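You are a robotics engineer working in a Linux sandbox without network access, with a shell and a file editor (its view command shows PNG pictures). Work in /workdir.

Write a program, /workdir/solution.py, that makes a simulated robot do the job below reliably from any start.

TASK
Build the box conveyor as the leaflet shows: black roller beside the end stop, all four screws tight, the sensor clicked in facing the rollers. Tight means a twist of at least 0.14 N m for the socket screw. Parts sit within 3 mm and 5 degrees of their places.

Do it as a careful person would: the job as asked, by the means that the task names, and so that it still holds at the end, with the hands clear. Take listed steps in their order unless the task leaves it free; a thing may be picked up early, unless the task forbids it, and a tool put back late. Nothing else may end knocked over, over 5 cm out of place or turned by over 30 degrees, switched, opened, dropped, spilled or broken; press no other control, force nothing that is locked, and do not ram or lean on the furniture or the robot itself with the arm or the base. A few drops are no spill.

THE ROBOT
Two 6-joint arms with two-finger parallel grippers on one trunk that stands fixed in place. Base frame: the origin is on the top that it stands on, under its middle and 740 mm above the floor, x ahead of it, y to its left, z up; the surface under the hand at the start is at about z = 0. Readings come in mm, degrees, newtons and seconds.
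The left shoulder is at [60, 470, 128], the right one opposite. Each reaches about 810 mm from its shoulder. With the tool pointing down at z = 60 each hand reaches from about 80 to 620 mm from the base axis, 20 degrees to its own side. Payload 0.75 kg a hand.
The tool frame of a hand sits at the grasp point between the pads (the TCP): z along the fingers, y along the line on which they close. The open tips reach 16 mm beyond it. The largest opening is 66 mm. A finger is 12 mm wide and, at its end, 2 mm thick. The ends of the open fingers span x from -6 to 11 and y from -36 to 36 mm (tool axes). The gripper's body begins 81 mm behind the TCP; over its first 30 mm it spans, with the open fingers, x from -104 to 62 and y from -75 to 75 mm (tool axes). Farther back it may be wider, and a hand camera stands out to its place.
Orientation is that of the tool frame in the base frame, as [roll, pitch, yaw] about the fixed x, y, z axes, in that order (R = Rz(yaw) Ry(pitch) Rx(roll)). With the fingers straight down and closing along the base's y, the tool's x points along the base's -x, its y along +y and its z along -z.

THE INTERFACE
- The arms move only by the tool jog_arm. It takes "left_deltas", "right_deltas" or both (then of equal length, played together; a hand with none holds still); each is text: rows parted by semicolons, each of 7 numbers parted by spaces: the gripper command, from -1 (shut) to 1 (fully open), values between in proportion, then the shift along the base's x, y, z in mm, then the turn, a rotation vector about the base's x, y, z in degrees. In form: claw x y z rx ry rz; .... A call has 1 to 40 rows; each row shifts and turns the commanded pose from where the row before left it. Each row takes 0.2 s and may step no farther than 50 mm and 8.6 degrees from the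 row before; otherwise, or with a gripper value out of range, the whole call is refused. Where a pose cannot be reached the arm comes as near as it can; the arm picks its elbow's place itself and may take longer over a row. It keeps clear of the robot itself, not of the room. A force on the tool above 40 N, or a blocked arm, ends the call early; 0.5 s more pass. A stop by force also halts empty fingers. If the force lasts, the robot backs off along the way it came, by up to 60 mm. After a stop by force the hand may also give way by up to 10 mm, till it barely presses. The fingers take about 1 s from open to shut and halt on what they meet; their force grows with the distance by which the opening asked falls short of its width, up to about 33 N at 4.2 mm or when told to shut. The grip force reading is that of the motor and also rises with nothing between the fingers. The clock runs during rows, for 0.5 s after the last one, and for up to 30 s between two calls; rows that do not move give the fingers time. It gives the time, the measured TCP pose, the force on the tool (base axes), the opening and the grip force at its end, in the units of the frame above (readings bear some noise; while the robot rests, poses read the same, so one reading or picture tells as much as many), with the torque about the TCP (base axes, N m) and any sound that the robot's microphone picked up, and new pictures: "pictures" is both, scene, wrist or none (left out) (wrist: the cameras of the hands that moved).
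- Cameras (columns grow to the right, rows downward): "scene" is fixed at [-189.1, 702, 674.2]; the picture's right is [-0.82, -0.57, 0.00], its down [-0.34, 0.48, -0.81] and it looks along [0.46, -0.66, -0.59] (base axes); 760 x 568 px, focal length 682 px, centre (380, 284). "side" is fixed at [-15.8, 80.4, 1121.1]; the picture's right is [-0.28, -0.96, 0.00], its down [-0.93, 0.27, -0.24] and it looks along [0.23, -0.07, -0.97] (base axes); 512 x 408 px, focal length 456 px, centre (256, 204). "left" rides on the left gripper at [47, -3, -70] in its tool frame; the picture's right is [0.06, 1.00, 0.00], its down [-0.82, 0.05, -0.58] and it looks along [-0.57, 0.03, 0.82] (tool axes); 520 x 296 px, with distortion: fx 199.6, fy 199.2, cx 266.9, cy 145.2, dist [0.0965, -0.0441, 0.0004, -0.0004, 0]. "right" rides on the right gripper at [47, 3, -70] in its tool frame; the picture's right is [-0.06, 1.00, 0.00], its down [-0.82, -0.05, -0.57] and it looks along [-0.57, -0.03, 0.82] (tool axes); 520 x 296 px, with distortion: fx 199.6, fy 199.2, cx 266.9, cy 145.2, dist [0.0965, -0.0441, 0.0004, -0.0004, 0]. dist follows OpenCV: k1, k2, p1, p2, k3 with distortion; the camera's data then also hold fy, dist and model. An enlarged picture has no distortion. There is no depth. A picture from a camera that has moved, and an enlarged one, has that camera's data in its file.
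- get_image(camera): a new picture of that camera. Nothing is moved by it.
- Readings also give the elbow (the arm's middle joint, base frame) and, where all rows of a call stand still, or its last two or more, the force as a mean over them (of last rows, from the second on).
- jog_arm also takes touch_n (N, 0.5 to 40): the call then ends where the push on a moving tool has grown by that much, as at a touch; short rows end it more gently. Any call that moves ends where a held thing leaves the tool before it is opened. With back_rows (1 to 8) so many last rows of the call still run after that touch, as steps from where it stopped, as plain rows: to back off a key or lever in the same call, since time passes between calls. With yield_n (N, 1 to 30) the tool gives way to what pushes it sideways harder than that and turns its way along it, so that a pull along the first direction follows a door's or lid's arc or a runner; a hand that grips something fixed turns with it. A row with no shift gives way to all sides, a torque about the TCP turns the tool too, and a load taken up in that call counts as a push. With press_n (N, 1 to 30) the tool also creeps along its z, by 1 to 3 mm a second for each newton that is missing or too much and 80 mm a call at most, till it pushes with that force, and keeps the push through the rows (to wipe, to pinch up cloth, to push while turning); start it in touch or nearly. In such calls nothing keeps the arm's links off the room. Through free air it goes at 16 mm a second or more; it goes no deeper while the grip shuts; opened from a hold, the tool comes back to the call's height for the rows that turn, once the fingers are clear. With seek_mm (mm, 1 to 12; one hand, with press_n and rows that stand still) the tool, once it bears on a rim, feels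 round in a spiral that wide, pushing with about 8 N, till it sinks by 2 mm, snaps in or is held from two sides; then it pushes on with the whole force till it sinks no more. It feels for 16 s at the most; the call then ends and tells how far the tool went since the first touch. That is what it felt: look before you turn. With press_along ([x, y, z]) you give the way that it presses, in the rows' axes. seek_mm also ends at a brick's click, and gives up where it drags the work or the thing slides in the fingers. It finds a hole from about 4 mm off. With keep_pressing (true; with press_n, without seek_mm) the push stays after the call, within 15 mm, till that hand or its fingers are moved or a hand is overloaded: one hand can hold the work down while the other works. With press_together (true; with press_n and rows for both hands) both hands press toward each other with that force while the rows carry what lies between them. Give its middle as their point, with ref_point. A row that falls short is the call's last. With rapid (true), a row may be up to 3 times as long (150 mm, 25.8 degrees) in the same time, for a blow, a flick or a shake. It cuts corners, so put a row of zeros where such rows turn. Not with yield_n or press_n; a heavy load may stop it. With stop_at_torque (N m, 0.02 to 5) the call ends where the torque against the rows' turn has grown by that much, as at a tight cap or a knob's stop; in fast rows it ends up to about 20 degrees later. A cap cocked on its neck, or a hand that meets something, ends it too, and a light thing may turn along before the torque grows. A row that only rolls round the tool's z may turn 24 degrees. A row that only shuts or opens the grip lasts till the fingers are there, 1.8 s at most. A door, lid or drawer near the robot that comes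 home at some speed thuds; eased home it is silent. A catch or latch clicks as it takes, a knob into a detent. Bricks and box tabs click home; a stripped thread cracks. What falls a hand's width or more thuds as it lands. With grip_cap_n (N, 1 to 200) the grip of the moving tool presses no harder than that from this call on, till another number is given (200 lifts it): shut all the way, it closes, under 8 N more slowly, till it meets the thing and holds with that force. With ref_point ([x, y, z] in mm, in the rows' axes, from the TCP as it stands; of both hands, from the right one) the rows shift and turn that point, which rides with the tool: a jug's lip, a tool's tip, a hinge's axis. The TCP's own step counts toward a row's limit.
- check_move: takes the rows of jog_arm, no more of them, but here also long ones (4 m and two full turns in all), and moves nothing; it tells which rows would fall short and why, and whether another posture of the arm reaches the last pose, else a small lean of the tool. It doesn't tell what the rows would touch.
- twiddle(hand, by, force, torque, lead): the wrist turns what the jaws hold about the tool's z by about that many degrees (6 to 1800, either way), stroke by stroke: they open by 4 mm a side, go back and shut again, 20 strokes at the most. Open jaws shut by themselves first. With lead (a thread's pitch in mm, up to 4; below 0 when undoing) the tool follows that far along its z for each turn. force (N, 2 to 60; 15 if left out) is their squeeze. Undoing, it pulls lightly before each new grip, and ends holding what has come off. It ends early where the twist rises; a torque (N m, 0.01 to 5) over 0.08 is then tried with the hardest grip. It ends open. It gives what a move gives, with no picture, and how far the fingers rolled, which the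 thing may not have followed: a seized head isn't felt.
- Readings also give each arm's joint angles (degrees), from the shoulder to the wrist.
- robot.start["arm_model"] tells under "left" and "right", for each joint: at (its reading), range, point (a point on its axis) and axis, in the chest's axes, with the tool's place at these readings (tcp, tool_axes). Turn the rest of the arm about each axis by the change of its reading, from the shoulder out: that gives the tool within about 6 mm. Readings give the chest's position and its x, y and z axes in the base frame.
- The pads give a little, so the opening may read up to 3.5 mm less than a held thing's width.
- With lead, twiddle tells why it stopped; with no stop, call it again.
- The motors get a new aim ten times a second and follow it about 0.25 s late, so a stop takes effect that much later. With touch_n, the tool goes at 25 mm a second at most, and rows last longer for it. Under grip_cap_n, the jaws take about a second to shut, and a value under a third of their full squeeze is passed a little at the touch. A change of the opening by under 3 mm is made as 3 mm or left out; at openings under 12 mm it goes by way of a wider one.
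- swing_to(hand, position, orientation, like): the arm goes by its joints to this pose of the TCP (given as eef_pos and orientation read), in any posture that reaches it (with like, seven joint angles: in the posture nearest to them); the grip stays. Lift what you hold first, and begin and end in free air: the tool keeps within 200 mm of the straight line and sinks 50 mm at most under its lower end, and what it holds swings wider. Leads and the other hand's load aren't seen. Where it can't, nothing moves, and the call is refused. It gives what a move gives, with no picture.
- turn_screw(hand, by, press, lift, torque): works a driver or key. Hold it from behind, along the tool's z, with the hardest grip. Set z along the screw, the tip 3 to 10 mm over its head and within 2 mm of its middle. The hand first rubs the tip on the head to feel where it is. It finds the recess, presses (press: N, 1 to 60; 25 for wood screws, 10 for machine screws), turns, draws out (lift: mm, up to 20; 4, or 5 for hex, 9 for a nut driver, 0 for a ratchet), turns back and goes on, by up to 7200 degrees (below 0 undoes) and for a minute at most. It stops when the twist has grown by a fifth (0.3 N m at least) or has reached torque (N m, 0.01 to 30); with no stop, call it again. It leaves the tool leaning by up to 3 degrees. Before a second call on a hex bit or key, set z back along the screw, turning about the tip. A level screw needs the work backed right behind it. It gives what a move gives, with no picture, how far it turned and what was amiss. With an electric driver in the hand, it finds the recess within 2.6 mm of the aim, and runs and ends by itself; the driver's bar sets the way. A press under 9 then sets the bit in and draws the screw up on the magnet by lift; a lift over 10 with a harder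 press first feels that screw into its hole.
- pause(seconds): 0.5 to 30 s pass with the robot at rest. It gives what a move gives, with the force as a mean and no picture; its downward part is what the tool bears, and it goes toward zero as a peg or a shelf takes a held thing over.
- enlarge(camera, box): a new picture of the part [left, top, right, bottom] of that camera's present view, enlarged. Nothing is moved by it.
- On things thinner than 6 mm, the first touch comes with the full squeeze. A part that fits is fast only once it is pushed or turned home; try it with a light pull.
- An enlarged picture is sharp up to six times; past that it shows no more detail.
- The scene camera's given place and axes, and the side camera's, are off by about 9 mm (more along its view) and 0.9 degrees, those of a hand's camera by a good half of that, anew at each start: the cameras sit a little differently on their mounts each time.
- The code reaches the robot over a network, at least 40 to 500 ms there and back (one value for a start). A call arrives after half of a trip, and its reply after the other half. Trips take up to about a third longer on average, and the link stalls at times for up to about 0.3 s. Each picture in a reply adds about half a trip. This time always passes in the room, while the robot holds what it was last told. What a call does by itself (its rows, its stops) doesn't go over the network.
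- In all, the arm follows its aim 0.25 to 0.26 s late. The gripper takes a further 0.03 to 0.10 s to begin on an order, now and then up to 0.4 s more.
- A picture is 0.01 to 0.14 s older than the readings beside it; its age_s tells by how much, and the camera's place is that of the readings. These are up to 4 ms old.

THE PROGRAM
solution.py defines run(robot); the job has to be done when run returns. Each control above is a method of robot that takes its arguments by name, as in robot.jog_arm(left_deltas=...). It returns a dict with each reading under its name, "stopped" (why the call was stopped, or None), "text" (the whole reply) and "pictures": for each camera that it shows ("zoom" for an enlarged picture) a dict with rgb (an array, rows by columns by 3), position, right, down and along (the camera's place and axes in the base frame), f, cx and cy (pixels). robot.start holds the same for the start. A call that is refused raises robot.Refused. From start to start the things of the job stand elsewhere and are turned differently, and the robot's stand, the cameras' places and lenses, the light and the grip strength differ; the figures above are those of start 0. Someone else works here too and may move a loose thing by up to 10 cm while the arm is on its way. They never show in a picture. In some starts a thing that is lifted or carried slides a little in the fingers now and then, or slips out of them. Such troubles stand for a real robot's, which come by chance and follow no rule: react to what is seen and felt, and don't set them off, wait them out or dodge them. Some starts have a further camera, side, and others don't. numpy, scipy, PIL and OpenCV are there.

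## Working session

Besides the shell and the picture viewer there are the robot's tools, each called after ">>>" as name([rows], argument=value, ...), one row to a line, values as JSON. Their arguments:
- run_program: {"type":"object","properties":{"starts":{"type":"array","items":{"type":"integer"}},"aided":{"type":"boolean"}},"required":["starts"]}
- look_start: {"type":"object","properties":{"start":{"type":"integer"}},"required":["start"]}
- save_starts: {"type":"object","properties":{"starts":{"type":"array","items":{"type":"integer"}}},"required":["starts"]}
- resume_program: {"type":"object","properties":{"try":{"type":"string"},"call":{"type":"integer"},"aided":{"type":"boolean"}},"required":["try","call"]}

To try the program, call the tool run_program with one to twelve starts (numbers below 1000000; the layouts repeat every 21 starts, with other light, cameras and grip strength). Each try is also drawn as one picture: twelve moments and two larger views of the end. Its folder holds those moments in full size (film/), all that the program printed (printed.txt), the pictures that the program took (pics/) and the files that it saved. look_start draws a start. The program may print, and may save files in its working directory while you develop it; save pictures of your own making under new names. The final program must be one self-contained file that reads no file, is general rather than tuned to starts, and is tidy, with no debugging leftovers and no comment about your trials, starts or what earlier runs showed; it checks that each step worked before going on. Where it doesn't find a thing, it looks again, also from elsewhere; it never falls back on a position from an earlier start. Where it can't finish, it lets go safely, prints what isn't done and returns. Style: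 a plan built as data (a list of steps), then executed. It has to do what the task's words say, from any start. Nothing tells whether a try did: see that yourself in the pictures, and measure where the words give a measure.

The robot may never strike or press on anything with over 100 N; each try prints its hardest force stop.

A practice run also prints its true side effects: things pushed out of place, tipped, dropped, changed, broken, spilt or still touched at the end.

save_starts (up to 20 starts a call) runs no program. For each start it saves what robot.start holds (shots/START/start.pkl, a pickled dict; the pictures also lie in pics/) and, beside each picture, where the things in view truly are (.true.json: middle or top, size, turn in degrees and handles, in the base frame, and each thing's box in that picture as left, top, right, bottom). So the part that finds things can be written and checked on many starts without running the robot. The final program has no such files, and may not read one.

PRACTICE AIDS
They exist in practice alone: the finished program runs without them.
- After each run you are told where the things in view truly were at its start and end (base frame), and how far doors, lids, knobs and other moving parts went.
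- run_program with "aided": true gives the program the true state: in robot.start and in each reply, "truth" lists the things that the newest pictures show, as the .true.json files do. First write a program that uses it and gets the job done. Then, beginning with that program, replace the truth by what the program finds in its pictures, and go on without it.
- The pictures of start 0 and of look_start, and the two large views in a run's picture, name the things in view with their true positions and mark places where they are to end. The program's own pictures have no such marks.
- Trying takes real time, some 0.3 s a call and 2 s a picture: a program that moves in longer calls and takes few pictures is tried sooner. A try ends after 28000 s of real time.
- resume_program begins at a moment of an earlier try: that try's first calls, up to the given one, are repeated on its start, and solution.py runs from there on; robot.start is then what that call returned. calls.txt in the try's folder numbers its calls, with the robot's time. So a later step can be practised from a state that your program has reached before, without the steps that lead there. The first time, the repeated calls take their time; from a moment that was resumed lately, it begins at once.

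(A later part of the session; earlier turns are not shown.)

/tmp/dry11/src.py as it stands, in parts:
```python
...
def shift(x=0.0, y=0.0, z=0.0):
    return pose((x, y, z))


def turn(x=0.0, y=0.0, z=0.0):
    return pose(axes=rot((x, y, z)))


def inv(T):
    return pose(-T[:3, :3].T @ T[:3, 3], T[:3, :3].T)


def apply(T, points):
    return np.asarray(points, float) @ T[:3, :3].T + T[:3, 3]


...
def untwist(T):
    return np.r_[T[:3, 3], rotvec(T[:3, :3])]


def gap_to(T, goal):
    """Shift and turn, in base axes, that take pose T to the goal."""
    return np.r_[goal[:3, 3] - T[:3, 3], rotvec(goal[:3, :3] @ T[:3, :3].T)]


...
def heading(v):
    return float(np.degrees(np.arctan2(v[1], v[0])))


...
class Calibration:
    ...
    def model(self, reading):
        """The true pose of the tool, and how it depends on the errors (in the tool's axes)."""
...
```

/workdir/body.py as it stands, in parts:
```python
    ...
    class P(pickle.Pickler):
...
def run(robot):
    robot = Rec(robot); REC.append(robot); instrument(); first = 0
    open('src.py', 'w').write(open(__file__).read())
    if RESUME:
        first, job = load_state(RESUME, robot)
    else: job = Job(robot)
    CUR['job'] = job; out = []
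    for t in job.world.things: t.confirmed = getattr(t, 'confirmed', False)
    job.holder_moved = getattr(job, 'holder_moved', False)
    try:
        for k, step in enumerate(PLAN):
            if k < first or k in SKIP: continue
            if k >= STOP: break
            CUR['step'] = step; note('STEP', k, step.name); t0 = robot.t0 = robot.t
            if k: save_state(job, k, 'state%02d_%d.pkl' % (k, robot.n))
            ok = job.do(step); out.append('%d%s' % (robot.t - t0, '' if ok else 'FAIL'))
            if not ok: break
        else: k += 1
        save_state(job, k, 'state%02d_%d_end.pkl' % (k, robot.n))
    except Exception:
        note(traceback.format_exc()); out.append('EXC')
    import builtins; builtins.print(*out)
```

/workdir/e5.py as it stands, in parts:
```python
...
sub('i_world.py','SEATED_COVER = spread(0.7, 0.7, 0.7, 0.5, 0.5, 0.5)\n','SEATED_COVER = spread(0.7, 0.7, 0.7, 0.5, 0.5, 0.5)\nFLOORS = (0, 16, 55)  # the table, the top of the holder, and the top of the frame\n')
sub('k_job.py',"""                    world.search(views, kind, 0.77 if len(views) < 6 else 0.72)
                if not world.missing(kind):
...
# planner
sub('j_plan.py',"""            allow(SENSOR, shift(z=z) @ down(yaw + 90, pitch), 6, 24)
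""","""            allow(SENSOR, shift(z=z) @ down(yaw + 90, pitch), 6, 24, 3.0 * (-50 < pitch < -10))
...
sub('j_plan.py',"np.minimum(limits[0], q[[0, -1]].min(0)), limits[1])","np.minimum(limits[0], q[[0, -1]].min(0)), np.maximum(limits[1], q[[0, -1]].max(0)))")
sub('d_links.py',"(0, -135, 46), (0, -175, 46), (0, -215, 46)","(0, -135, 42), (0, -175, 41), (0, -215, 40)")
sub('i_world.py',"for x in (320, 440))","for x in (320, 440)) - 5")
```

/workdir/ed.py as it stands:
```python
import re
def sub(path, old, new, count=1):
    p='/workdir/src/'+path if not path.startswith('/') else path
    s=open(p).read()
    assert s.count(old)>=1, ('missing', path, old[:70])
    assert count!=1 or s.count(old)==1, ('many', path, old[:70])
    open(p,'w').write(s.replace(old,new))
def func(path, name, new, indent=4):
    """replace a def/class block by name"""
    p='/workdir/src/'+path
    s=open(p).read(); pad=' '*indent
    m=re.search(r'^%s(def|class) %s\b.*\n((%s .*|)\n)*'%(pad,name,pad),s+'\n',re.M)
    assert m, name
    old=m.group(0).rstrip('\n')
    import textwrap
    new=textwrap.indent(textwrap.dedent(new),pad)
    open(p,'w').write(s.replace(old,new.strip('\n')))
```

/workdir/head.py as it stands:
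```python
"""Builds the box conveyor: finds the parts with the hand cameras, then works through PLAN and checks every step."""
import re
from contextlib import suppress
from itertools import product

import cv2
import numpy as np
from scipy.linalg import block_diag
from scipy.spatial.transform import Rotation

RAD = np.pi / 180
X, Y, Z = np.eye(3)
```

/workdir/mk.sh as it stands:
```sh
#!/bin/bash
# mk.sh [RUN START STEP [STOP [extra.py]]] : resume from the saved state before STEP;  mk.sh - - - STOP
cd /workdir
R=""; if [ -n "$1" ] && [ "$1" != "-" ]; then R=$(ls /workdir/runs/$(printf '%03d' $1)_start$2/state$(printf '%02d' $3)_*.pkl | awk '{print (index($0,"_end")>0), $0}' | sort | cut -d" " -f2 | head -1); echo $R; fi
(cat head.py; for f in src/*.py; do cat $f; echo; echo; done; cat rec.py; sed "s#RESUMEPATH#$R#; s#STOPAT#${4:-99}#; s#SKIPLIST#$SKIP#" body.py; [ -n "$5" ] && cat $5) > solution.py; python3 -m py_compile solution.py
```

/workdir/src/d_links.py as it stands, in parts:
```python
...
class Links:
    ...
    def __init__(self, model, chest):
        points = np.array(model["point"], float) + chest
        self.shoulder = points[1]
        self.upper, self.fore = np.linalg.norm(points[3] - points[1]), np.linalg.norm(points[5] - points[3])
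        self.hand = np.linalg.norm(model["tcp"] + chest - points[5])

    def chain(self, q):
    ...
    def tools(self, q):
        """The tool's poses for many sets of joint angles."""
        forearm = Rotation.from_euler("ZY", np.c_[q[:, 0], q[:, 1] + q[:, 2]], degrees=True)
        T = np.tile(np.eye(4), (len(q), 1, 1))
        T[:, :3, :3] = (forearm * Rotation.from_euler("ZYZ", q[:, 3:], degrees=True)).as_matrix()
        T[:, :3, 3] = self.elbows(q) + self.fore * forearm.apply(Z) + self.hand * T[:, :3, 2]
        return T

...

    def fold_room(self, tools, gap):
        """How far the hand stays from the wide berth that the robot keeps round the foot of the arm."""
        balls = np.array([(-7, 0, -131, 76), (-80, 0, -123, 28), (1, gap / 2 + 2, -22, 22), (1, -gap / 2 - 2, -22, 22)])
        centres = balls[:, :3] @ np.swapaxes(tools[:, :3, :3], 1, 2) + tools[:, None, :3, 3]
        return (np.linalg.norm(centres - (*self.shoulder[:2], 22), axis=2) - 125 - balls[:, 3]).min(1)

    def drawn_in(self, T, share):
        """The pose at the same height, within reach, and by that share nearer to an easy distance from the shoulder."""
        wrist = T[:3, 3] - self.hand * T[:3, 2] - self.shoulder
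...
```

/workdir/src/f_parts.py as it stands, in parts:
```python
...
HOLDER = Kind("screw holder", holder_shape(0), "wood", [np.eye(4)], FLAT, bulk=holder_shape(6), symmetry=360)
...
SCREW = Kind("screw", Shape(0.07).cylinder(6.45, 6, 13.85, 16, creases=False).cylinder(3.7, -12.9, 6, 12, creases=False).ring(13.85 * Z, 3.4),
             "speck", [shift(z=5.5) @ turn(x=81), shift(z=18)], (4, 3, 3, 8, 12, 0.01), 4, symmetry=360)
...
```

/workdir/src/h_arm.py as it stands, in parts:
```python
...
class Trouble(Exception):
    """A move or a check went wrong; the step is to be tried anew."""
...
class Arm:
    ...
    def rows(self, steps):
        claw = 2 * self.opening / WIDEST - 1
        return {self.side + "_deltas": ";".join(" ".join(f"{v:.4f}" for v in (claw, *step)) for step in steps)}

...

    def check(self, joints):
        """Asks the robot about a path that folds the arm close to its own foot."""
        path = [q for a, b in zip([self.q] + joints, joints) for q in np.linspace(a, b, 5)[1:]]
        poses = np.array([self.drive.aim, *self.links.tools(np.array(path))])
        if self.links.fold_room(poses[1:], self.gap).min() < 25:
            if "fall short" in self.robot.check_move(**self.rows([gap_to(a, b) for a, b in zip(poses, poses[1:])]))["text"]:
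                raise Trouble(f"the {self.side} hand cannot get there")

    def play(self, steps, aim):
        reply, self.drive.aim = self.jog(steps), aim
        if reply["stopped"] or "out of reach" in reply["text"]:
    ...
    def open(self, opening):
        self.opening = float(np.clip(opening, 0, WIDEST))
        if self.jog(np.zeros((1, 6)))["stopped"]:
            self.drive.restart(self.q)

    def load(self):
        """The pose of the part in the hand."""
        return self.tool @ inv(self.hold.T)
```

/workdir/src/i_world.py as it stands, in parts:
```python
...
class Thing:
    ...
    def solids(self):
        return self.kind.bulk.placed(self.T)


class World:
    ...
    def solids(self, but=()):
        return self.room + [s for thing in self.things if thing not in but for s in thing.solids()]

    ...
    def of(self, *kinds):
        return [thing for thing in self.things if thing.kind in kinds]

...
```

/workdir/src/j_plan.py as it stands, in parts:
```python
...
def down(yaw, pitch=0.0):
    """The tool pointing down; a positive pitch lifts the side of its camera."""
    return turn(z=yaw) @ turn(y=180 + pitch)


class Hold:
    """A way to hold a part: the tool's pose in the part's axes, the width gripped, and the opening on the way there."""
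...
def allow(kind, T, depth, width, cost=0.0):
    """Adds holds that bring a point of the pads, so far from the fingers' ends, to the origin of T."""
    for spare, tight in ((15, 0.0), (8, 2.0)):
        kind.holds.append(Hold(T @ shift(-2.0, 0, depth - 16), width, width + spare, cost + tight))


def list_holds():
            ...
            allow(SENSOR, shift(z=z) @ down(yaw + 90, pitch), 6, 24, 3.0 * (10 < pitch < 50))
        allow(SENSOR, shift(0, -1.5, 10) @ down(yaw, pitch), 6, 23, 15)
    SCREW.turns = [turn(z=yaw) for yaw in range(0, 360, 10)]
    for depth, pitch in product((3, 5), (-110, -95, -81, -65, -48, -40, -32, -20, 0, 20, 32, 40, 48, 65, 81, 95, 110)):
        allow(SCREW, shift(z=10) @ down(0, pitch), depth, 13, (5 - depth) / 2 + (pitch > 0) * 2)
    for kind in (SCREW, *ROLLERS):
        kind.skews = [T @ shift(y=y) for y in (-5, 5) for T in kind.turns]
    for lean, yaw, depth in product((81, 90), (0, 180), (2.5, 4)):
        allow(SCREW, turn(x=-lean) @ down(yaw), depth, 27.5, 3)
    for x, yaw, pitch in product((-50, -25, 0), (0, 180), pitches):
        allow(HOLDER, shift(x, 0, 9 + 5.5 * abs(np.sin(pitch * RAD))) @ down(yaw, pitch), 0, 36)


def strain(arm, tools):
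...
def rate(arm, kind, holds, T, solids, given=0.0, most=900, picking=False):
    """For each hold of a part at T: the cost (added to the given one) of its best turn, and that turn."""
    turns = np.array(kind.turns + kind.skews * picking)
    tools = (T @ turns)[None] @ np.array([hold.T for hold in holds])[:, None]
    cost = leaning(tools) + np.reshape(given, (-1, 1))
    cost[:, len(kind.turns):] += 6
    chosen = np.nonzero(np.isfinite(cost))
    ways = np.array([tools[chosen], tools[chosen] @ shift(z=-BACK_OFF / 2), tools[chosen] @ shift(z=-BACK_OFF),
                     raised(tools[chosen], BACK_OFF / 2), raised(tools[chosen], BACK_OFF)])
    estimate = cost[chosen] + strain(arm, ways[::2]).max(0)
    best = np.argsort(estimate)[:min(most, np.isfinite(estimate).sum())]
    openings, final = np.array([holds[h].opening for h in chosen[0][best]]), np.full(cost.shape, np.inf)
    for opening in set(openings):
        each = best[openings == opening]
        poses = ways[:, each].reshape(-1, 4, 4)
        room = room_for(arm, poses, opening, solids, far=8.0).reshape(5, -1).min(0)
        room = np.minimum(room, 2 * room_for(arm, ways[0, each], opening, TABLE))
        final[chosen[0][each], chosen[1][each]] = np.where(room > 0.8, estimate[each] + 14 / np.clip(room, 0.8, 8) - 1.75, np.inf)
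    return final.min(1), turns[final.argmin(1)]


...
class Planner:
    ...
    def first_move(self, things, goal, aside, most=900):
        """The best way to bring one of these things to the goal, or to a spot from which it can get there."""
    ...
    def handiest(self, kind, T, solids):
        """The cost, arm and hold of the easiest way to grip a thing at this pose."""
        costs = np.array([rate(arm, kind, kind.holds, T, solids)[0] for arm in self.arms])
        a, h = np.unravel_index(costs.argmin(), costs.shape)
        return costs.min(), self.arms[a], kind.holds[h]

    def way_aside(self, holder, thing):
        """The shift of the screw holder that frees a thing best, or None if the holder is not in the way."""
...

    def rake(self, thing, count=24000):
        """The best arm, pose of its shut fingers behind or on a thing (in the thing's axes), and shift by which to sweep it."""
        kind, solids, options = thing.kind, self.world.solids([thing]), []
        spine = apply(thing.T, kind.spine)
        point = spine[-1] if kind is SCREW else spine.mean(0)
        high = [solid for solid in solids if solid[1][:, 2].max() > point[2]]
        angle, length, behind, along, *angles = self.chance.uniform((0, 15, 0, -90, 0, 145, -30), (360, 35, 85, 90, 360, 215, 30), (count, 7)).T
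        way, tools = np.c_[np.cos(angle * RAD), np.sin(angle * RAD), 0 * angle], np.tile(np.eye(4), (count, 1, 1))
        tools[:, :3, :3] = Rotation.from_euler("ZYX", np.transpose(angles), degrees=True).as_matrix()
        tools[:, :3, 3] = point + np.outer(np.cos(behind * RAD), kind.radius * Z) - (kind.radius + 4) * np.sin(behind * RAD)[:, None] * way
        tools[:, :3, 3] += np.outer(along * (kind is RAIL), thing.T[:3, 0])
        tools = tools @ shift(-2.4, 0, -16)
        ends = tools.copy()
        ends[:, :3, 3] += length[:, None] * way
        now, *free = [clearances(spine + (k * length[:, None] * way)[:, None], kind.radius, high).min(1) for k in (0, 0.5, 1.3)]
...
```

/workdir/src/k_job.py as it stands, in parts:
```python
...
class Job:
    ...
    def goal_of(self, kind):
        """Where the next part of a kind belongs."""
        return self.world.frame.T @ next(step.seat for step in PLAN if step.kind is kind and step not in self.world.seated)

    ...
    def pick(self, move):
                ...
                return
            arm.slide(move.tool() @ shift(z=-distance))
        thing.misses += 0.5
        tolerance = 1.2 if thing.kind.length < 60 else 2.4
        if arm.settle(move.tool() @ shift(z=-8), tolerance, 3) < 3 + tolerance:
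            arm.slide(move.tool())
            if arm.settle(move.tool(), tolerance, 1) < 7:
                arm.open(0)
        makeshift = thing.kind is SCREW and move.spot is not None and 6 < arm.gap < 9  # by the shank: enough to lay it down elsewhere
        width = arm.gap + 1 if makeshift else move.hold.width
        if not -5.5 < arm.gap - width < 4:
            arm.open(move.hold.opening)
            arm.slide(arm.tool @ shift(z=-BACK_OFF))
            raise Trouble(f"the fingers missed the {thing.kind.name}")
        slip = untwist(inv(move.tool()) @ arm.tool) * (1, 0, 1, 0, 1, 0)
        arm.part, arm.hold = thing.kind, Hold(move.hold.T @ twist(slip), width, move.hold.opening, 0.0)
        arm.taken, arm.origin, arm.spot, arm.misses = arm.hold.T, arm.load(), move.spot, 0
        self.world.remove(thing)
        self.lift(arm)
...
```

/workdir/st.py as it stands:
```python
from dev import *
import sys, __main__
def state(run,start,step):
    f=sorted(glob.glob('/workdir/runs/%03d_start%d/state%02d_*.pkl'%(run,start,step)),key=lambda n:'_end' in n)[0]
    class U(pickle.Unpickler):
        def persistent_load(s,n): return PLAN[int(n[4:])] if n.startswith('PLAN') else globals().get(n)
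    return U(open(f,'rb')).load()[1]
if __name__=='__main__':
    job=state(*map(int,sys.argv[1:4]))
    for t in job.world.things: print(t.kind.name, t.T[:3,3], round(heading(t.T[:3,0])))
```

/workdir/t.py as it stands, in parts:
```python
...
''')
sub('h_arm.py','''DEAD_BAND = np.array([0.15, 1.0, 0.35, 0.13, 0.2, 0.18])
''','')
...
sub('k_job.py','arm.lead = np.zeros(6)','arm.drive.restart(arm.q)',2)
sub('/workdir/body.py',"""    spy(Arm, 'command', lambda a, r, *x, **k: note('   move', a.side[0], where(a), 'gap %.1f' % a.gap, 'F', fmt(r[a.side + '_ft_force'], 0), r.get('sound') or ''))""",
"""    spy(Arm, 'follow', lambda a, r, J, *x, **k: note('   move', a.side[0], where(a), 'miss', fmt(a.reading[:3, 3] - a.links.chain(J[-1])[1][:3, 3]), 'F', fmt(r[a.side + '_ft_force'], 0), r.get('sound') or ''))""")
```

```bash
cd /workdir && cat > e1.py <<'EOF'
from ed import *
sub('j_plan.py', '''        allow(SCREW, turn(x=-lean) @ down(yaw), depth, 27.5, 3)
''', '''        allow(SCREW, turn(x=-lean) @ down(yaw), depth, 27.5, 3)
    for yaw, flip, pitch in product((-62, -35, 35, 62), (0, 180), (-45, -30, 0, 30, 45)):  # a lying screw turns to fingers that come aslant
        tips = turn(x=-81) @ shift(z=5.2 * abs(np.sin(pitch * RAD)) - 4.5) @ down(yaw + flip, pitch)
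        SCREW.holds.append(Hold(tips @ shift(-2.0, 0, -16), 13, 36, 9))
''')
sub('j_plan.py', '''    cost[:, len(kind.turns):] += 6
''', '''    cost[:, len(kind.turns):] += [[6 if abs(hold.T[1, 1]) > 0.95 else np.inf] for hold in holds]
''')
sub('k_job.py', '''        makeshift = thing.kind is SCREW and move.spot is not None and 6 < arm.gap < 9  # by the shank: enough to lay it down elsewhere
        width = arm.gap + 1 if makeshift else move.hold.width
''', '''        makeshift = thing.kind is SCREW and move.spot is not None and 3 < arm.gap < 30  # any grip will do to lay it down elsewhere
        width = max(arm.gap + 1, 7) if makeshift else move.hold.width
''')
EOF
PYTHONPATH=. python3 e1.py; cat dev.py | head -30
cat > p5.py <<'EOF'
from st import *
import time
job=state(42,80,17); w=job.world; P=job.planner; arm=job.arms[1]
s=w.of(SCREW)[0]; holder=w.of(HOLDER)[0]
print('screw',s.T[:3,3],heading(s.T[:3,2]),'driver',apply(holder.T,(77.5,0,0)), 'holder', holder.T[:3,3], heading(holder.T[:3,0]))
goal=job.goal_of(SCREW)
t=time.time(); m=P.first_move([s],goal,False); print(m.cost, m.hold and untwist(inv(m.hold.T)).round(), time.time()-t)
base=np.array([h.cost for h in SCREW.holds])
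T0=s.T.copy()
for p in [(188,-511),(193,-470),(185,-490),(200,-500),(180,-530),(190,-440),(210,-520),(170,-550)]:
    out=[]
    for yaw in range(0,360,30):
        T=shift(*p)@turn(z=yaw)@SCREW.rests[0]
        c=rate(arm,SCREW,SCREW.holds,T,w.solids([s]),base,30000,True)[0]
        out.append('%3.0f%s'%(c.min(), 'd' if SCREW.holds[c.argmin()].opening==36 else ' '))
    print(p,*out)
EOF
python3 p5.py
```

```text
import glob,pickle,numpy as np,cv2,time
np.set_printoptions(precision=2,suppress=True,linewidth=200)
exec(open('/workdir/head.py').read())
for _f in sorted(glob.glob('/workdir/src/*.py')): exec(compile(open(_f).read(),_f,'exec'))
from lg import *
from mont import mont
def undist(p):
    if 'dist' not in p: return p
    K=np.array([[p['f'],0,p['cx']-.5],[0,p['fy'],p['cy']-.5],[0,0,1]]); s=1.25
    K2=np.array([[p['f']*s,0,p['cx']*s-.5],[0,p['f']*s,p['cy']*s-.5],[0,0,1]])
    m=cv2.initUndistortRectifyMap(K,np.array(p['dist']),None,K2,(650,370),cv2.CV_32FC1)
    q=dict(p); q['rgb']=cv2.remap(p['rgb'],m[0],m[1],cv2.INTER_CUBIC,borderMode=cv2.BORDER_REPLICATE); q.update(f=p['f']*s,cx=p['cx']*s,cy=p['cy']*s); del q['dist']
    q['blind']=(m[0]<1)|(m[0]>518)|(m[1]<1)|(m[1]>294)
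    return q
def draw(view,items,scale=1.5,blockers=(),img=None):
    im=cv2.resize(np.clip(view.rgb[:,:,::-1],0,255).astype(np.uint8) if img is None else img,None,fx=scale,fy=scale,interpolation=cv2.INTER_CUBIC).copy()
    for k,(shape,T) in enumerate(items):
        m=Marks(view,shape,T,2,blockers,'plain',3.0)
        for p in m.pixels: 
            x,y=np.round((p+.5)*scale-.5).astype(int); im[max(y,0):y+1,max(x,0):x+1]=[(0,0,255),(0,255,255),(255,0,255),(0,255,0),(255,255,0)][k%5]
            if scale>=1.5: im[max(y,0):y+2,max(x,0):x+2]=im[y,x]
    return im
def tool(st,h): return pose(st[h+'_eef_pos'],Rotation.from_euler('xyz',st[h+'_orientation'],degrees=True).as_matrix())
screw [ 187.96 -510.95    5.74] -134.40563337214294 driver [ 216.54 -416.2    -0.1 ] holder [ 190.91 -343.05   -0.12] -70.69145306970938
21.654930383514483 [  3.  -0.  14.  -9.  95. -96.] 1.9274585247039795
(188, -511)   5   10    1    1    8    4    6   11d  11d  11d  11d   6 
(193, -470)  15d  15    3    9   15   11   20d  17d inf  inf  inf   12 
(185, -490)  11   12d   3    3   15d  11  inf   12d inf   26d  15d inf 
(200, -500)   4    4    0    2    2    4    6   11d   4    4   11d   4 
(180, -530)   6    7    5    1    8    6    9   11d  11d  25   11d   8 
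(190, -440) inf  inf  inf  inf  inf  inf  inf  inf  inf  inf  inf  inf 
(210, -520)   3    3    0    0    0    2    3    2    3    3    2    3 
(170, -550)   7   11d   8    2    9   15d  12   11d  11d inf   14d  16 
```

```bash
cd /workdir && cat > e2.py <<'EOF'
from ed import *
sub('j_plan.py', '''self.chance.uniform((0, 15, 0, -90, 0, 145, -30), (360, 35, 85, 90, 360, 215, 30), (count, 7)).T''',
 '''self.chance.uniform((0, 15, 0, -90, 0, 128, -30), (360, 35, 85, 90, 360, 232, 30), (count, 7)).T''')
sub('j_plan.py', "def rake(self, thing, count=24000):", "def rake(self, thing, count=36000):")
EOF
PYTHONPATH=. python3 e2.py
cat > p6.py <<'EOF'
from st import *
import time
job=state(42,80,17); w=job.world; P=job.planner; arm=job.arms[1]
s=w.of(SCREW)[0]; holder=w.of(HOLDER)[0]
for p,yaw in [((193,-470),240),((193,-470),270),((193,-470),300),((185,-490),180),((185,-490),240),((180,-470),0),((180,-470),90),((190,-440),0),((170,-550),270),((175,-500),0),((175,-500),90)]:
    s.T=shift(*p)@turn(z=yaw)@SCREW.rests[0]
    t=time.time()
    sw=P.way_aside(holder,s); t1=time.time()-t
    try:
        a,hold,sweep=P.rake(s); T=s.T@hold
        r='tip %s tilt %.0f way %s after %.0f'%(apply(T,(2.4,0,16)).round(),np.degrees(np.arccos(-T[2,2])),sweep[:2,3].round(),P.handiest(SCREW,sweep@s.T,w.solids([s]))[0])
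    except Trouble as e: r=e
    print(p,yaw,'now %.0f'%P.handiest(SCREW,s.T,w.solids([s]))[0],'aside',sw is not None and sw[:2,3].round(),'|',r,'%.1f %.1f'%(t1,time.time()-t))
EOF
python3 p6.py
```

```text
(193, -470) 240 now inf aside [-18.  31.] | tip [ 184. -455.    8.] tilt 43 way [  3. -35.] after 2 0.7 2.7
(193, -470) 270 now inf aside [-18.  31.] | tip [ 179. -461.    8.] tilt 51 way [ 14. -28.] after 1 0.5 2.2
(193, -470) 300 now inf aside [-18.  31.] | tip [ 182. -465.    8.] tilt 48 way [  7. -27.] after 2 0.5 2.2
(185, -490) 180 now inf aside [-18.  31.] | tip [ 182. -470.    8.] tilt 38 way [  7. -26.] after 1 0.7 2.3
(185, -490) 240 now inf aside [-18.  31.] | tip [ 179. -475.    9.] tilt 40 way [ -6. -27.] after 4 0.7 2.8
(180, -470) 0 now inf aside [-18.  31.] | tip [ 178. -490.    8.] tilt 43 way [ 4. 20.] after inf 0.6 2.6
(180, -470) 90 now 9 aside False | tip [ 185. -461.    8.] tilt 37 way [ 15. -31.] after 1 0.7 2.7
(190, -440) 0 now inf aside False | tip [ 188. -445.   13.] tilt 35 way [ 11. -31.] after 2 0.5 2.2
(170, -550) 270 now inf aside False | tip [ 153. -557.    8.] tilt 38 way [24. 23.] after 1 0.8 2.5
(175, -500) 0 now inf aside False | tip [ 174. -499.    8.] tilt 50 way [  2. -28.] after 5 0.6 2.2
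(175, -500) 90 now 2 aside False | tip [ 175. -498.    8.] tilt 51 way [34. -8.] after 0 0.7 2.3
```

```bash
cd /workdir && cat > e3.py <<'EOF'
from ed import *
sub('d_links.py', '''        self.hand = np.linalg.norm(model["tcp"] + chest - points[5])
''', '''        self.hand, self.refused = np.linalg.norm(model["tcp"] + chest - points[5]), []
''')
func('d_links.py', 'fold_room', '''
def fold_room(self, tools, gap):
    """How far the hand stays from the wide berth that the robot keeps round the foot of the arm, and from poses that it has refused."""
    balls = np.array([(-7, 0, -131, 76), (-80, 0, -123, 28), (1, gap / 2 + 2, -22, 22), (1, -gap / 2 - 2, -22, 22)])
    centres = balls[:, :3] @ np.swapaxes(tools[:, :3, :3], 1, 2) + tools[:, None, :3, 3]
    shunned = [np.linalg.norm(centres - apply(T, balls[:, :3]), axis=2).max(1) - 20 for T in self.refused]
    return np.min([(np.linalg.norm(centres - (*self.shoulder[:2], 22), axis=2) - 125 - balls[:, 3]).min(1), *shunned], 0)
''')
func('h_arm.py', 'check', '''
def check(self, joints):
    """Asks the robot about a path that folds the arm close to its own foot."""
    path = [q for a, b in zip([self.q] + joints, joints) for q in np.linspace(a, b, 5)[1:]]
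    poses = np.array([self.drive.aim, *self.links.tools(np.array(path))])
    room = self.links.fold_room(poses[1:], self.gap)
    if room.min() < 25 and "fall short" in self.robot.check_move(**self.rows([gap_to(a, b) for a, b in zip(poses, poses[1:])]))["text"]:
        self.links.refused.append(poses[1 + room.argmin()])
        raise Trouble(f"the {self.side} hand cannot get there")
''')
sub('/workdir/body.py', "    job.holder_moved = getattr", "    for a in job.arms: a.links.refused = getattr(a.links, 'refused', [])\n    job.holder_moved = getattr")
EOF
PYTHONPATH=. python3 e3.py
sed -i 's/^    return U(open(f,.rb.)).load()\[1\]/    job=U(open(f,"rb")).load()[1]\n    for a in job.arms: a.links.refused=getattr(a.links,"refused",[])\n    return job/' st.py; cat st.py; grep -h "check_move" -A0 runs/048_start86/calls.txt | head -3 | cut -c1-300; python3 - <<'EOF'
import pickle
L=pickle.load(open('/workdir/runs/048_start86/log.pkl','rb')) if 0 else None
EOF
cat rec.py | head -50; cat lg.py | head -30
```

```text
from dev import *
import sys, __main__
def state(run,start,step):
    f=sorted(glob.glob('/workdir/runs/%03d_start%d/state%02d_*.pkl'%(run,start,step)),key=lambda n:'_end' in n)[0]
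    class U(pickle.Unpickler):
        def persistent_load(s,n): return PLAN[int(n[4:])] if n.startswith('PLAN') else globals().get(n)
    job=U(open(f,"rb")).load()[1]
    for a in job.arms: a.links.refused=getattr(a.links,"refused",[])
    return job
if __name__=='__main__':
    job=state(*map(int,sys.argv[1:4]))
    for t in job.world.things: print(t.kind.name, t.T[:3,3], round(heading(t.T[:3,0])))
705 1012.6 s check_move
--
707 1015.6 s check_move


# ---- development only
import pickle, time, traceback
def _pack(r):
    r = dict(r)
    if r.get('pictures'):
        r['pictures'] = {c: dict(p, rgb=cv2.imencode('.png', p['rgb'])[1]) for c, p in r['pictures'].items()}
    return r
class Rec:
    def __init__(s, robot):
        s._r = robot; s.start = robot.start; s.Refused = robot.Refused; s._f = open('log.pkl', 'wb'); s.n = 0; s.t = s.t0 = robot.start.get('t', 0); s.truth = []
        pickle.dump(('start', {}, _pack(robot.start)), s._f)
    def __getattr__(s, name):
        def call(**k):
            s.n += 1
            if s.t - getattr(s, 't0', 0) > 700: raise RuntimeError('step too long')
            try: r = getattr(s._r, name)(**k)
            except s.Refused as e:
                pickle.dump((name, k, {'refused': str(e)}), s._f); s._f.flush(); note('REFUSED', name, e); raise
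            pickle.dump((name, k, _pack(r)), s._f); s._f.flush(); s.t = r.get('t', s.t); s.truth = r.get('truth') or s.truth
            return r
        return call
_N = []
def note(*a):
    np.set_printoptions(precision=2, suppress=True, linewidth=200)
    if not _N: _N.append(open('notes.txt', 'w'))
    __import__('builtins').print('%d %.0fs' % (REC[0].n, REC[0].t), *['%.2f' % v if isinstance(v, float) else v for v in a], file=_N[0], flush=True)
REC = []
import pickle,glob,numpy as np,cv2
def rdir(n,s=None): return sorted(glob.glob('runs/%03d_start%s'%(n,'*' if s is None else s)))[0]
def load(n,s=None):
    return pickle.load(open(rdir(n,s)+'/log.pkl','rb'))
def bgr(e,c=None):
    P=e['pictures']; c=c or list(P)[0]
    return np.ascontiguousarray(P[c]['rgb'][:,:,::-1])
```

```bash
cd /workdir && SKIP="2,3,4,5,6,7,8,12,14,16,18" ./mk.sh - - - 19 && grep -n "^SKIP\|^STOP\|^RESUME" solution.py
```

```text
2220:RESUME = ''
2221:STOP = 19
2222:SKIP = [2,3,4,5,6,7,8,12,14,16,18]
```

>>> run_program(starts=[500,521,542,506,527,515,514,535], aided=true)

```text
start 500: the program ran to its end; ended at 376 s after 248 calls; force stops 0; side effects: none; picture: runs/051_start500/film.png
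truly, at the start (base frame, mm): steel roller middle [342.0, 487.0, 14.0], turned 45.0 degrees; steel roller middle [280.0, 334.0, 22.0], turned -90.0 degrees; steel roller middle [280.0, 286.0, 22.0], turned -90.0 degrees; steel roller middle [280.0, 238.0, 22.0], turned -90.0 degrees; steel roller middle [507.0, 365.0, 22.0], turned -117.0 degrees; steel roller middle [485.0, 323.0, 22.0], turned -117.0 degrees; brake roller middle [463.0, 280.0, 22.0], turned -117.0 degrees; guide rail middle [187.0, 33.0, 7.0], turned 96.0 degrees; guide rail middle [497.0, -25.0, 19.0], turned -92.0 degrees; end stop middle [409.0, -228.0, 16.0], turned -28.0 degrees; socket screw middle [172.0, -268.0, 18.0], turned -70.0 degrees; socket screw middle [185.0, -304.0, 18.0], turned -70.0 degrees; socket screw middle [197.0, -510.0, 5.0], turned 103.0 degrees; box sensor middle [499.0, -324.0, 11.0], turned 27.0 degrees; rail rest middle [467.0, -23.0, 6.0], turned -92.0 degrees; roller rest middle [280.0, 310.0, 14.0], turned -90.0 degrees
truly, at the end (base frame, mm): steel roller middle [342.0, 487.0, 14.0], turned 45.0 degrees; steel roller middle [280.0, 334.0, 22.0], turned -90.0 degrees; steel roller middle [280.0, 286.0, 22.0], turned -90.0 degrees; steel roller middle [280.0, 238.0, 22.0], turned -90.0 degrees; steel roller middle [507.0, 365.0, 22.0], turned -117.0 degrees; steel roller middle [485.0, 323.0, 22.0], turned -117.0 degrees; brake roller middle [463.0, 280.0, 22.0], turned -117.0 degrees; guide rail middle [234.0, -15.0, 57.0], turned 90.0 degrees; guide rail middle [372.0, -15.0, 57.0], turned -90.0 degrees; end stop middle [409.0, -228.0, 16.0], turned -28.0 degrees; socket screw middle [372.0, -140.0, 63.0], turned 84.0 degrees; socket screw middle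 [234.0, -140.0, 63.0], turned -122.0 degrees; socket screw middle [234.0, 110.0, 63.0], turned -45.0 degrees; box sensor middle [499.0, -324.0, 11.0], turned 27.0 degrees; roller rest middle [280.0, 310.0, 14.0], turned -90.0 degrees; rail rest middle [467.0, -23.0, 6.0], turned -92.0 degrees
93 0 64 35 40 34 35 70

start 521: the program ran to its end; ended at 398 s after 262 calls; force stops 0; side effects: none; picture: runs/051_start521/film.png
truly, at the start (base frame, mm): steel roller middle [342.0, 487.0, 14.0], turned 45.0 degrees; steel roller middle [280.0, 334.0, 22.0], turned -90.0 degrees; steel roller middle [280.0, 286.0, 22.0], turned -90.0 degrees; steel roller middle [280.0, 238.0, 22.0], turned -90.0 degrees; steel roller middle [507.0, 365.0, 22.0], turned -117.0 degrees; steel roller middle [485.0, 323.0, 22.0], turned -117.0 degrees; brake roller middle [463.0, 280.0, 22.0], turned -117.0 degrees; guide rail middle [187.0, 33.0, 7.0], turned 96.0 degrees; guide rail middle [497.0, -25.0, 19.0], turned -92.0 degrees; end stop middle [409.0, -228.0, 16.0], turned -28.0 degrees; socket screw middle [172.0, -268.0, 18.0], turned -70.0 degrees; socket screw middle [185.0, -304.0, 18.0], turned -70.0 degrees; socket screw middle [198.0, -340.0, 18.0], turned -70.0 degrees; socket screw middle [197.0, -510.0, 5.0], turned 103.0 degrees; box sensor middle [499.0, -324.0, 11.0], turned 27.0 degrees; rail rest middle [467.0, -23.0, 6.0], turned -92.0 degrees
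truly, at the end (base frame, mm): steel roller middle [342.0, 487.0, 14.0], turned 45.0 degrees; steel roller middle [280.0, 334.0, 22.0], turned -90.0 degrees; steel roller middle [280.0, 286.0, 22.0], turned -90.0 degrees; steel roller middle [280.0, 238.0, 22.0], turned -90.0 degrees; steel roller middle [507.0, 365.0, 22.0], turned -117.0 degrees; steel roller middle [485.0, 323.0, 22.0], turned -117.0 degrees; brake roller middle [463.0, 280.0, 22.0], turned -117.0 degrees; guide rail middle [372.0, -15.0, 57.0], turned 90.0 degrees; guide rail middle [234.0, -15.0, 57.0], turned -90.0 degrees; end stop middle [409.0, -228.0, 16.0], turned -28.0 degrees; socket screw middle [372.0, -140.0, 63.0], turned 92.0 degrees; socket screw middle [234.0, -140.0, 63.0], turned -109.0 degrees; socket screw middle [372.0, 110.0, 63.0], turned 39.0 degrees; socket screw middle [234.0, 110.0, 63.0], turned -27.0 degrees; box sensor middle [499.0, -324.0, 11.0], turned 27.0 degrees; roller rest middle [280.0, 310.0, 14.0], turned -90.0 degrees
91 0 64 58 40 32 31 79

start 542: the program ran to its end; ended at 354 s after 252 calls; force stops 0; side effects: none; picture: runs/051_start542/film.png
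truly, at the start (base frame, mm): steel roller middle [342.0, 487.0, 14.0], turned 45.0 degrees; steel roller middle [280.0, 334.0, 22.0], turned -90.0 degrees; steel roller middle [280.0, 286.0, 22.0], turned -90.0 degrees; steel roller middle [280.0, 238.0, 22.0], turned -90.0 degrees; steel roller middle [507.0, 365.0, 22.0], turned -117.0 degrees; steel roller middle [485.0, 323.0, 22.0], turned -117.0 degrees; brake roller middle [463.0, 280.0, 22.0], turned -117.0 degrees; guide rail middle [187.0, 33.0, 7.0], turned 96.0 degrees; guide rail middle [497.0, -25.0, 19.0], turned -92.0 degrees; end stop middle [409.0, -228.0, 16.0], turned -28.0 degrees; socket screw middle [172.0, -268.0, 18.0], turned -70.0 degrees; socket screw middle [185.0, -304.0, 18.0], turned -70.0 degrees; socket screw middle [198.0, -340.0, 18.0], turned -70.0 degrees; socket screw middle [197.0, -510.0, 5.0], turned 103.0 degrees; box sensor middle [499.0, -324.0, 11.0], turned 27.0 degrees; roller rest middle [280.0, 310.0, 14.0], turned -90.0 degrees
truly, at the end (base frame, mm): steel roller middle [342.0, 487.0, 14.0], turned 45.0 degrees; steel roller middle [280.0, 334.0, 22.0], turned -90.0 degrees; steel roller middle [280.0, 286.0, 22.0], turned -90.0 degrees; steel roller middle [280.0, 238.0, 22.0], turned -90.0 degrees; steel roller middle [507.0, 365.0, 22.0], turned -117.0 degrees; steel roller middle [485.0, 323.0, 22.0], turned -117.0 degrees; brake roller middle [463.0, 280.0, 22.0], turned -117.0 degrees; guide rail middle [234.0, -15.0, 57.0], turned 90.0 degrees; guide rail middle [372.0, -15.0, 57.0], turned -90.0 degrees; end stop middle [409.0, -228.0, 16.0], turned -28.0 degrees; socket screw middle [234.0, -140.0, 63.0], turned -128.0 degrees; socket screw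 middle [372.0, -140.0, 63.0], turned 103.0 degrees; socket screw middle [372.0, 110.0, 63.0], turned 30.0 degrees; socket screw middle [234.0, 110.0, 63.0], turned 16.0 degrees; box sensor middle [499.0, -324.0, 11.0], turned 27.0 degrees; roller rest middle [280.0, 310.0, 14.0], turned -90.0 degrees
91 0 61 33 42 29 30 65

start 506: the program ran to its end; ended at 458 s after 328 calls; force stops 0; side effects: none; picture: runs/051_start506/film.png
truly, at the start (base frame, mm): steel roller middle [442.0, 415.0, 14.0], turned -109.0 degrees; steel roller middle [216.0, 295.0, 22.0], turned -84.0 degrees; steel roller middle [221.0, 247.0, 22.0], turned -84.0 degrees; steel roller middle [226.0, 200.0, 22.0], turned -84.0 degrees; steel roller middle [462.0, 302.0, 22.0], turned -110.0 degrees; steel roller middle [445.0, 257.0, 22.0], turned -110.0 degrees; brake roller middle [429.0, 212.0, 22.0], turned -110.0 degrees; guide rail middle [449.0, -28.0, 19.0], turned -98.0 degrees; guide rail middle [521.0, -34.0, 19.0], turned -92.0 degrees; end stop middle [469.0, -256.0, 16.0], turned -86.0 degrees; socket screw middle [310.0, -387.0, 18.0], turned -102.0 degrees; socket screw middle [302.0, -424.0, 18.0], turned -102.0 degrees; socket screw middle [199.0, -409.0, 5.0], turned 126.0 degrees; socket screw middle [213.0, -556.0, 5.0], turned 161.0 degrees; box sensor middle [479.0, -429.0, 11.0], turned 168.0 degrees; roller rest middle [218.0, 271.0, 14.0], turned -84.0 degrees
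truly, at the end (base frame, mm): steel roller middle [442.0, 415.0, 14.0], turned -109.0 degrees; steel roller middle [216.0, 295.0, 22.0], turned -84.0 degrees; steel roller middle [221.0, 247.0, 22.0], turned -84.0 degrees; steel roller middle [226.0, 200.0, 22.0], turned -84.0 degrees; steel roller middle [462.0, 302.0, 22.0], turned -110.0 degrees; steel roller middle [445.0, 257.0, 22.0], turned -110.0 degrees; brake roller middle [429.0, 212.0, 22.0], turned -110.0 degrees; guide rail middle [372.0, -65.0, 57.0], turned -90.0 degrees; guide rail middle [234.0, -65.0, 57.0], turned -90.0 degrees; end stop middle [469.0, -256.0, 16.0], turned -86.0 degrees; socket screw middle [372.0, 60.0, 63.0], turned 68.0 degrees; socket screw middle [372.0, -190.0, 63.0], turned -162.0 degrees; socket screw middle [234.0, -190.0, 63.0], turned -108.0 degrees; socket screw middle [234.0, 60.0, 63.0], turned -123.0 degrees; box sensor middle [479.0, -429.0, 11.0], turned 168.0 degrees; roller rest middle [218.0, 271.0, 14.0], turned -84.0 degrees
86 0 61 38 39 35 83 114

start 527: the program ran to its end; ended at 492 s after 318 calls; force stops 0; side effects: none; picture: runs/051_start527/film.png
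truly, at the start (base frame, mm): steel roller middle [442.0, 415.0, 14.0], turned -109.0 degrees; steel roller middle [216.0, 295.0, 22.0], turned -84.0 degrees; steel roller middle [221.0, 247.0, 22.0], turned -84.0 degrees; steel roller middle [226.0, 200.0, 22.0], turned -84.0 degrees; steel roller middle [462.0, 302.0, 22.0], turned -110.0 degrees; steel roller middle [445.0, 257.0, 22.0], turned -110.0 degrees; brake roller middle [429.0, 212.0, 22.0], turned -110.0 degrees; guide rail middle [449.0, -28.0, 19.0], turned -98.0 degrees; guide rail middle [521.0, -34.0, 19.0], turned -92.0 degrees; end stop middle [469.0, -256.0, 16.0], turned -86.0 degrees; socket screw middle [310.0, -387.0, 18.0], turned -102.0 degrees; socket screw middle [302.0, -424.0, 18.0], turned -102.0 degrees; socket screw middle [199.0, -409.0, 5.0], turned 126.0 degrees; socket screw middle [213.0, -556.0, 5.0], turned 161.0 degrees; box sensor middle [479.0, -429.0, 11.0], turned 168.0 degrees; rail rest middle [491.0, -33.0, 6.0], turned -92.0 degrees
truly, at the end (base frame, mm): steel roller middle [442.0, 415.0, 14.0], turned -109.0 degrees; steel roller middle [216.0, 295.0, 22.0], turned -84.0 degrees; steel roller middle [221.0, 247.0, 22.0], turned -84.0 degrees; steel roller middle [226.0, 200.0, 22.0], turned -84.0 degrees; steel roller middle [462.0, 302.0, 22.0], turned -110.0 degrees; steel roller middle [445.0, 257.0, 22.0], turned -110.0 degrees; brake roller middle [429.0, 212.0, 22.0], turned -110.0 degrees; guide rail middle [372.0, -65.0, 57.0], turned -90.0 degrees; guide rail middle [234.0, -65.0, 57.0], turned -90.0 degrees; end stop middle [469.0, -256.0, 16.0], turned -86.0 degrees; socket screw middle [372.0, -190.0, 63.0], turned -154.0 degrees; socket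 screw middle [372.0, 60.0, 63.0], turned 17.0 degrees; socket screw middle [234.0, -190.0, 63.0], turned -108.0 degrees; socket screw middle [234.0, 60.0, 63.0], turned -121.0 degrees; box sensor middle [479.0, -429.0, 11.0], turned 168.0 degrees; roller rest middle [218.0, 271.0, 14.0], turned -84.0 degrees
96 0 65 39 39 41 92 117

start 515: the program ran to its end; ended at 910 s after 481 calls; force stops 0; side effects: none; picture: runs/051_start515/film.png
truly, at the start (base frame, mm): steel roller middle [284.0, 403.0, 18.0], turned -30.0 degrees; steel roller middle [242.0, 306.0, 22.0], turned -89.0 degrees; steel roller middle [243.0, 258.0, 22.0], turned -89.0 degrees; steel roller middle [248.0, 167.0, 18.0], turned -179.0 degrees; steel roller middle [470.0, 319.0, 18.0], turned 151.0 degrees; steel roller middle [445.0, 231.0, 22.0], turned -88.0 degrees; brake roller middle [447.0, 183.0, 22.0], turned -88.0 degrees; guide rail middle [384.0, -92.0, 14.0], turned 80.0 degrees; guide rail middle [479.0, -78.0, 19.0], turned -93.0 degrees; end stop middle [428.0, -319.0, 16.0], turned 68.0 degrees; socket screw middle [205.0, -287.0, 5.0], turned -124.0 degrees; socket screw middle [264.0, -429.0, 18.0], turned -102.0 degrees; socket screw middle [89.0, -318.0, 5.0], turned 150.0 degrees; socket screw middle [197.0, -560.0, 5.0], turned -88.0 degrees; box sensor middle [341.0, -313.0, 11.0], turned -95.0 degrees; roller rest middle [242.0, 282.0, 14.0], turned -89.0 degrees
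truly, at the end (base frame, mm): steel roller middle [284.0, 403.0, 18.0], turned -30.0 degrees; steel roller middle [242.0, 306.0, 22.0], turned -89.0 degrees; steel roller middle [243.0, 258.0, 22.0], turned -89.0 degrees; steel roller middle [248.0, 167.0, 18.0], turned -179.0 degrees; steel roller middle [470.0, 319.0, 18.0], turned 151.0 degrees; steel roller middle [445.0, 231.0, 22.0], turned -88.0 degrees; brake roller middle [447.0, 183.0, 22.0], turned -88.0 degrees; guide rail middle [184.0, -65.0, 57.0], turned 90.0 degrees; guide rail middle [322.0, -65.0, 57.0], turned -90.0 degrees; end stop middle [428.0, -319.0, 16.0], turned 68.0 degrees; socket screw middle [184.0, 60.0, 63.0], turned -12.0 degrees; socket screw middle [322.0, -190.0, 63.0], turned -126.0 degrees; socket screw middle [322.0, 60.0, 63.0], turned -145.0 degrees; socket screw middle [184.0, -190.0, 63.0], turned 0.0 degrees; box sensor middle [341.0, -313.0, 11.0], turned -95.0 degrees; roller rest middle [242.0, 282.0, 14.0], turned -89.0 degrees
87 0 66 100 58 71 118 405

start 514: the program ran to its end; ended at 423 s after 281 calls; force stops 0; side effects: none; picture: runs/051_start514/film.png
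truly, at the start (base frame, mm): steel roller middle [351.0, 502.0, 14.0], turned 119.0 degrees; steel roller middle [280.0, 384.0, 22.0], turned -90.0 degrees; steel roller middle [280.0, 336.0, 22.0], turned -90.0 degrees; steel roller middle [210.0, 237.0, 14.0], turned 108.0 degrees; steel roller middle [487.0, 415.0, 22.0], turned -83.0 degrees; steel roller middle [492.0, 368.0, 22.0], turned -83.0 degrees; brake roller middle [462.0, 240.0, 14.0], turned 77.0 degrees; guide rail middle [455.0, 21.0, 19.0], turned -87.0 degrees; guide rail middle [515.0, 25.0, 19.0], turned -87.0 degrees; end stop middle [455.0, -240.0, 16.0], turned 12.0 degrees; socket screw middle [136.0, -238.0, 18.0], turned -64.0 degrees; socket screw middle [284.0, -177.0, 5.0], turned -141.0 degrees; socket screw middle [169.0, -306.0, 18.0], turned -64.0 degrees; socket screw middle [186.0, -340.0, 18.0], turned -64.0 degrees; box sensor middle [355.0, -444.0, 11.0], turned -95.0 degrees; rail rest middle [485.0, 23.0, 6.0], turned -87.0 degrees
truly, at the end (base frame, mm): steel roller middle [351.0, 502.0, 14.0], turned 119.0 degrees; steel roller middle [280.0, 384.0, 22.0], turned -90.0 degrees; steel roller middle [280.0, 336.0, 22.0], turned -90.0 degrees; steel roller middle [210.0, 237.0, 14.0], turned 108.0 degrees; steel roller middle [487.0, 415.0, 22.0], turned -83.0 degrees; steel roller middle [492.0, 368.0, 22.0], turned -83.0 degrees; brake roller middle [462.0, 240.0, 14.0], turned 77.0 degrees; guide rail middle [234.0, 35.0, 57.0], turned -90.0 degrees; guide rail middle [372.0, 35.0, 57.0], turned -90.0 degrees; end stop middle [455.0, -240.0, 16.0], turned 12.0 degrees; socket screw middle [234.0, 160.0, 63.0], turned -6.0 degrees; socket screw middle [372.0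, 160.0, 63.0], turned 61.0 degrees; socket screw middle [234.0, -90.0, 63.0], turned 114.0 degrees; box sensor middle [355.0, -444.0, 11.0], turned -95.0 degrees; roller rest middle [280.0, 360.0, 14.0], turned -90.0 degrees; rail rest middle [485.0, 23.0, 6.0], turned -87.0 degrees
93 0 62 30 45 34 42 113

start 535: the program ran to its end; ended at 461 s after 261 calls; force stops 0; side effects: none; picture: runs/051_start535/film.png
truly, at the start (base frame, mm): steel roller middle [351.0, 502.0, 14.0], turned 119.0 degrees; steel roller middle [280.0, 384.0, 22.0], turned -90.0 degrees; steel roller middle [280.0, 336.0, 22.0], turned -90.0 degrees; steel roller middle [210.0, 237.0, 14.0], turned 108.0 degrees; steel roller middle [487.0, 415.0, 22.0], turned -83.0 degrees; steel roller middle [492.0, 368.0, 22.0], turned -83.0 degrees; brake roller middle [462.0, 240.0, 14.0], turned 77.0 degrees; guide rail middle [455.0, 21.0, 19.0], turned -87.0 degrees; guide rail middle [515.0, 25.0, 19.0], turned -87.0 degrees; end stop middle [455.0, -240.0, 16.0], turned 12.0 degrees; socket screw middle [136.0, -238.0, 18.0], turned -64.0 degrees; socket screw middle [284.0, -177.0, 5.0], turned -141.0 degrees; socket screw middle [169.0, -306.0, 18.0], turned -64.0 degrees; socket screw middle [186.0, -340.0, 18.0], turned -64.0 degrees; box sensor middle [355.0, -444.0, 11.0], turned -95.0 degrees; roller rest middle [280.0, 360.0, 14.0], turned -90.0 degrees
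truly, at the end (base frame, mm): steel roller middle [351.0, 502.0, 14.0], turned 119.0 degrees; steel roller middle [280.0, 384.0, 22.0], turned -90.0 degrees; steel roller middle [280.0, 336.0, 22.0], turned -90.0 degrees; steel roller middle [210.0, 237.0, 14.0], turned 108.0 degrees; steel roller middle [487.0, 415.0, 22.0], turned -83.0 degrees; steel roller middle [492.0, 368.0, 22.0], turned -83.0 degrees; brake roller middle [462.0, 240.0, 14.0], turned 77.0 degrees; guide rail middle [234.0, 35.0, 57.0], turned -90.0 degrees; guide rail middle [372.0, 35.0, 57.0], turned -90.0 degrees; end stop middle [455.0, -240.0, 16.0], turned 12.0 degrees; socket screw middle [234.0, 160.0, 63.0], turned -127.0 degrees; socket screw middle [234.0, -90.0, 63.0], turned 175.0 degrees; socket screw middle [372.0, 160.0, 63.0], turned 36.0 degrees; box sensor middle [355.0, -444.0, 11.0], turned -95.0 degrees; roller rest middle [280.0, 360.0, 14.0], turned -90.0 degrees; roller rest middle [492.0, 368.0, 14.0], turned -83.0 degrees
101 0 72 63 45 52 44 79
```

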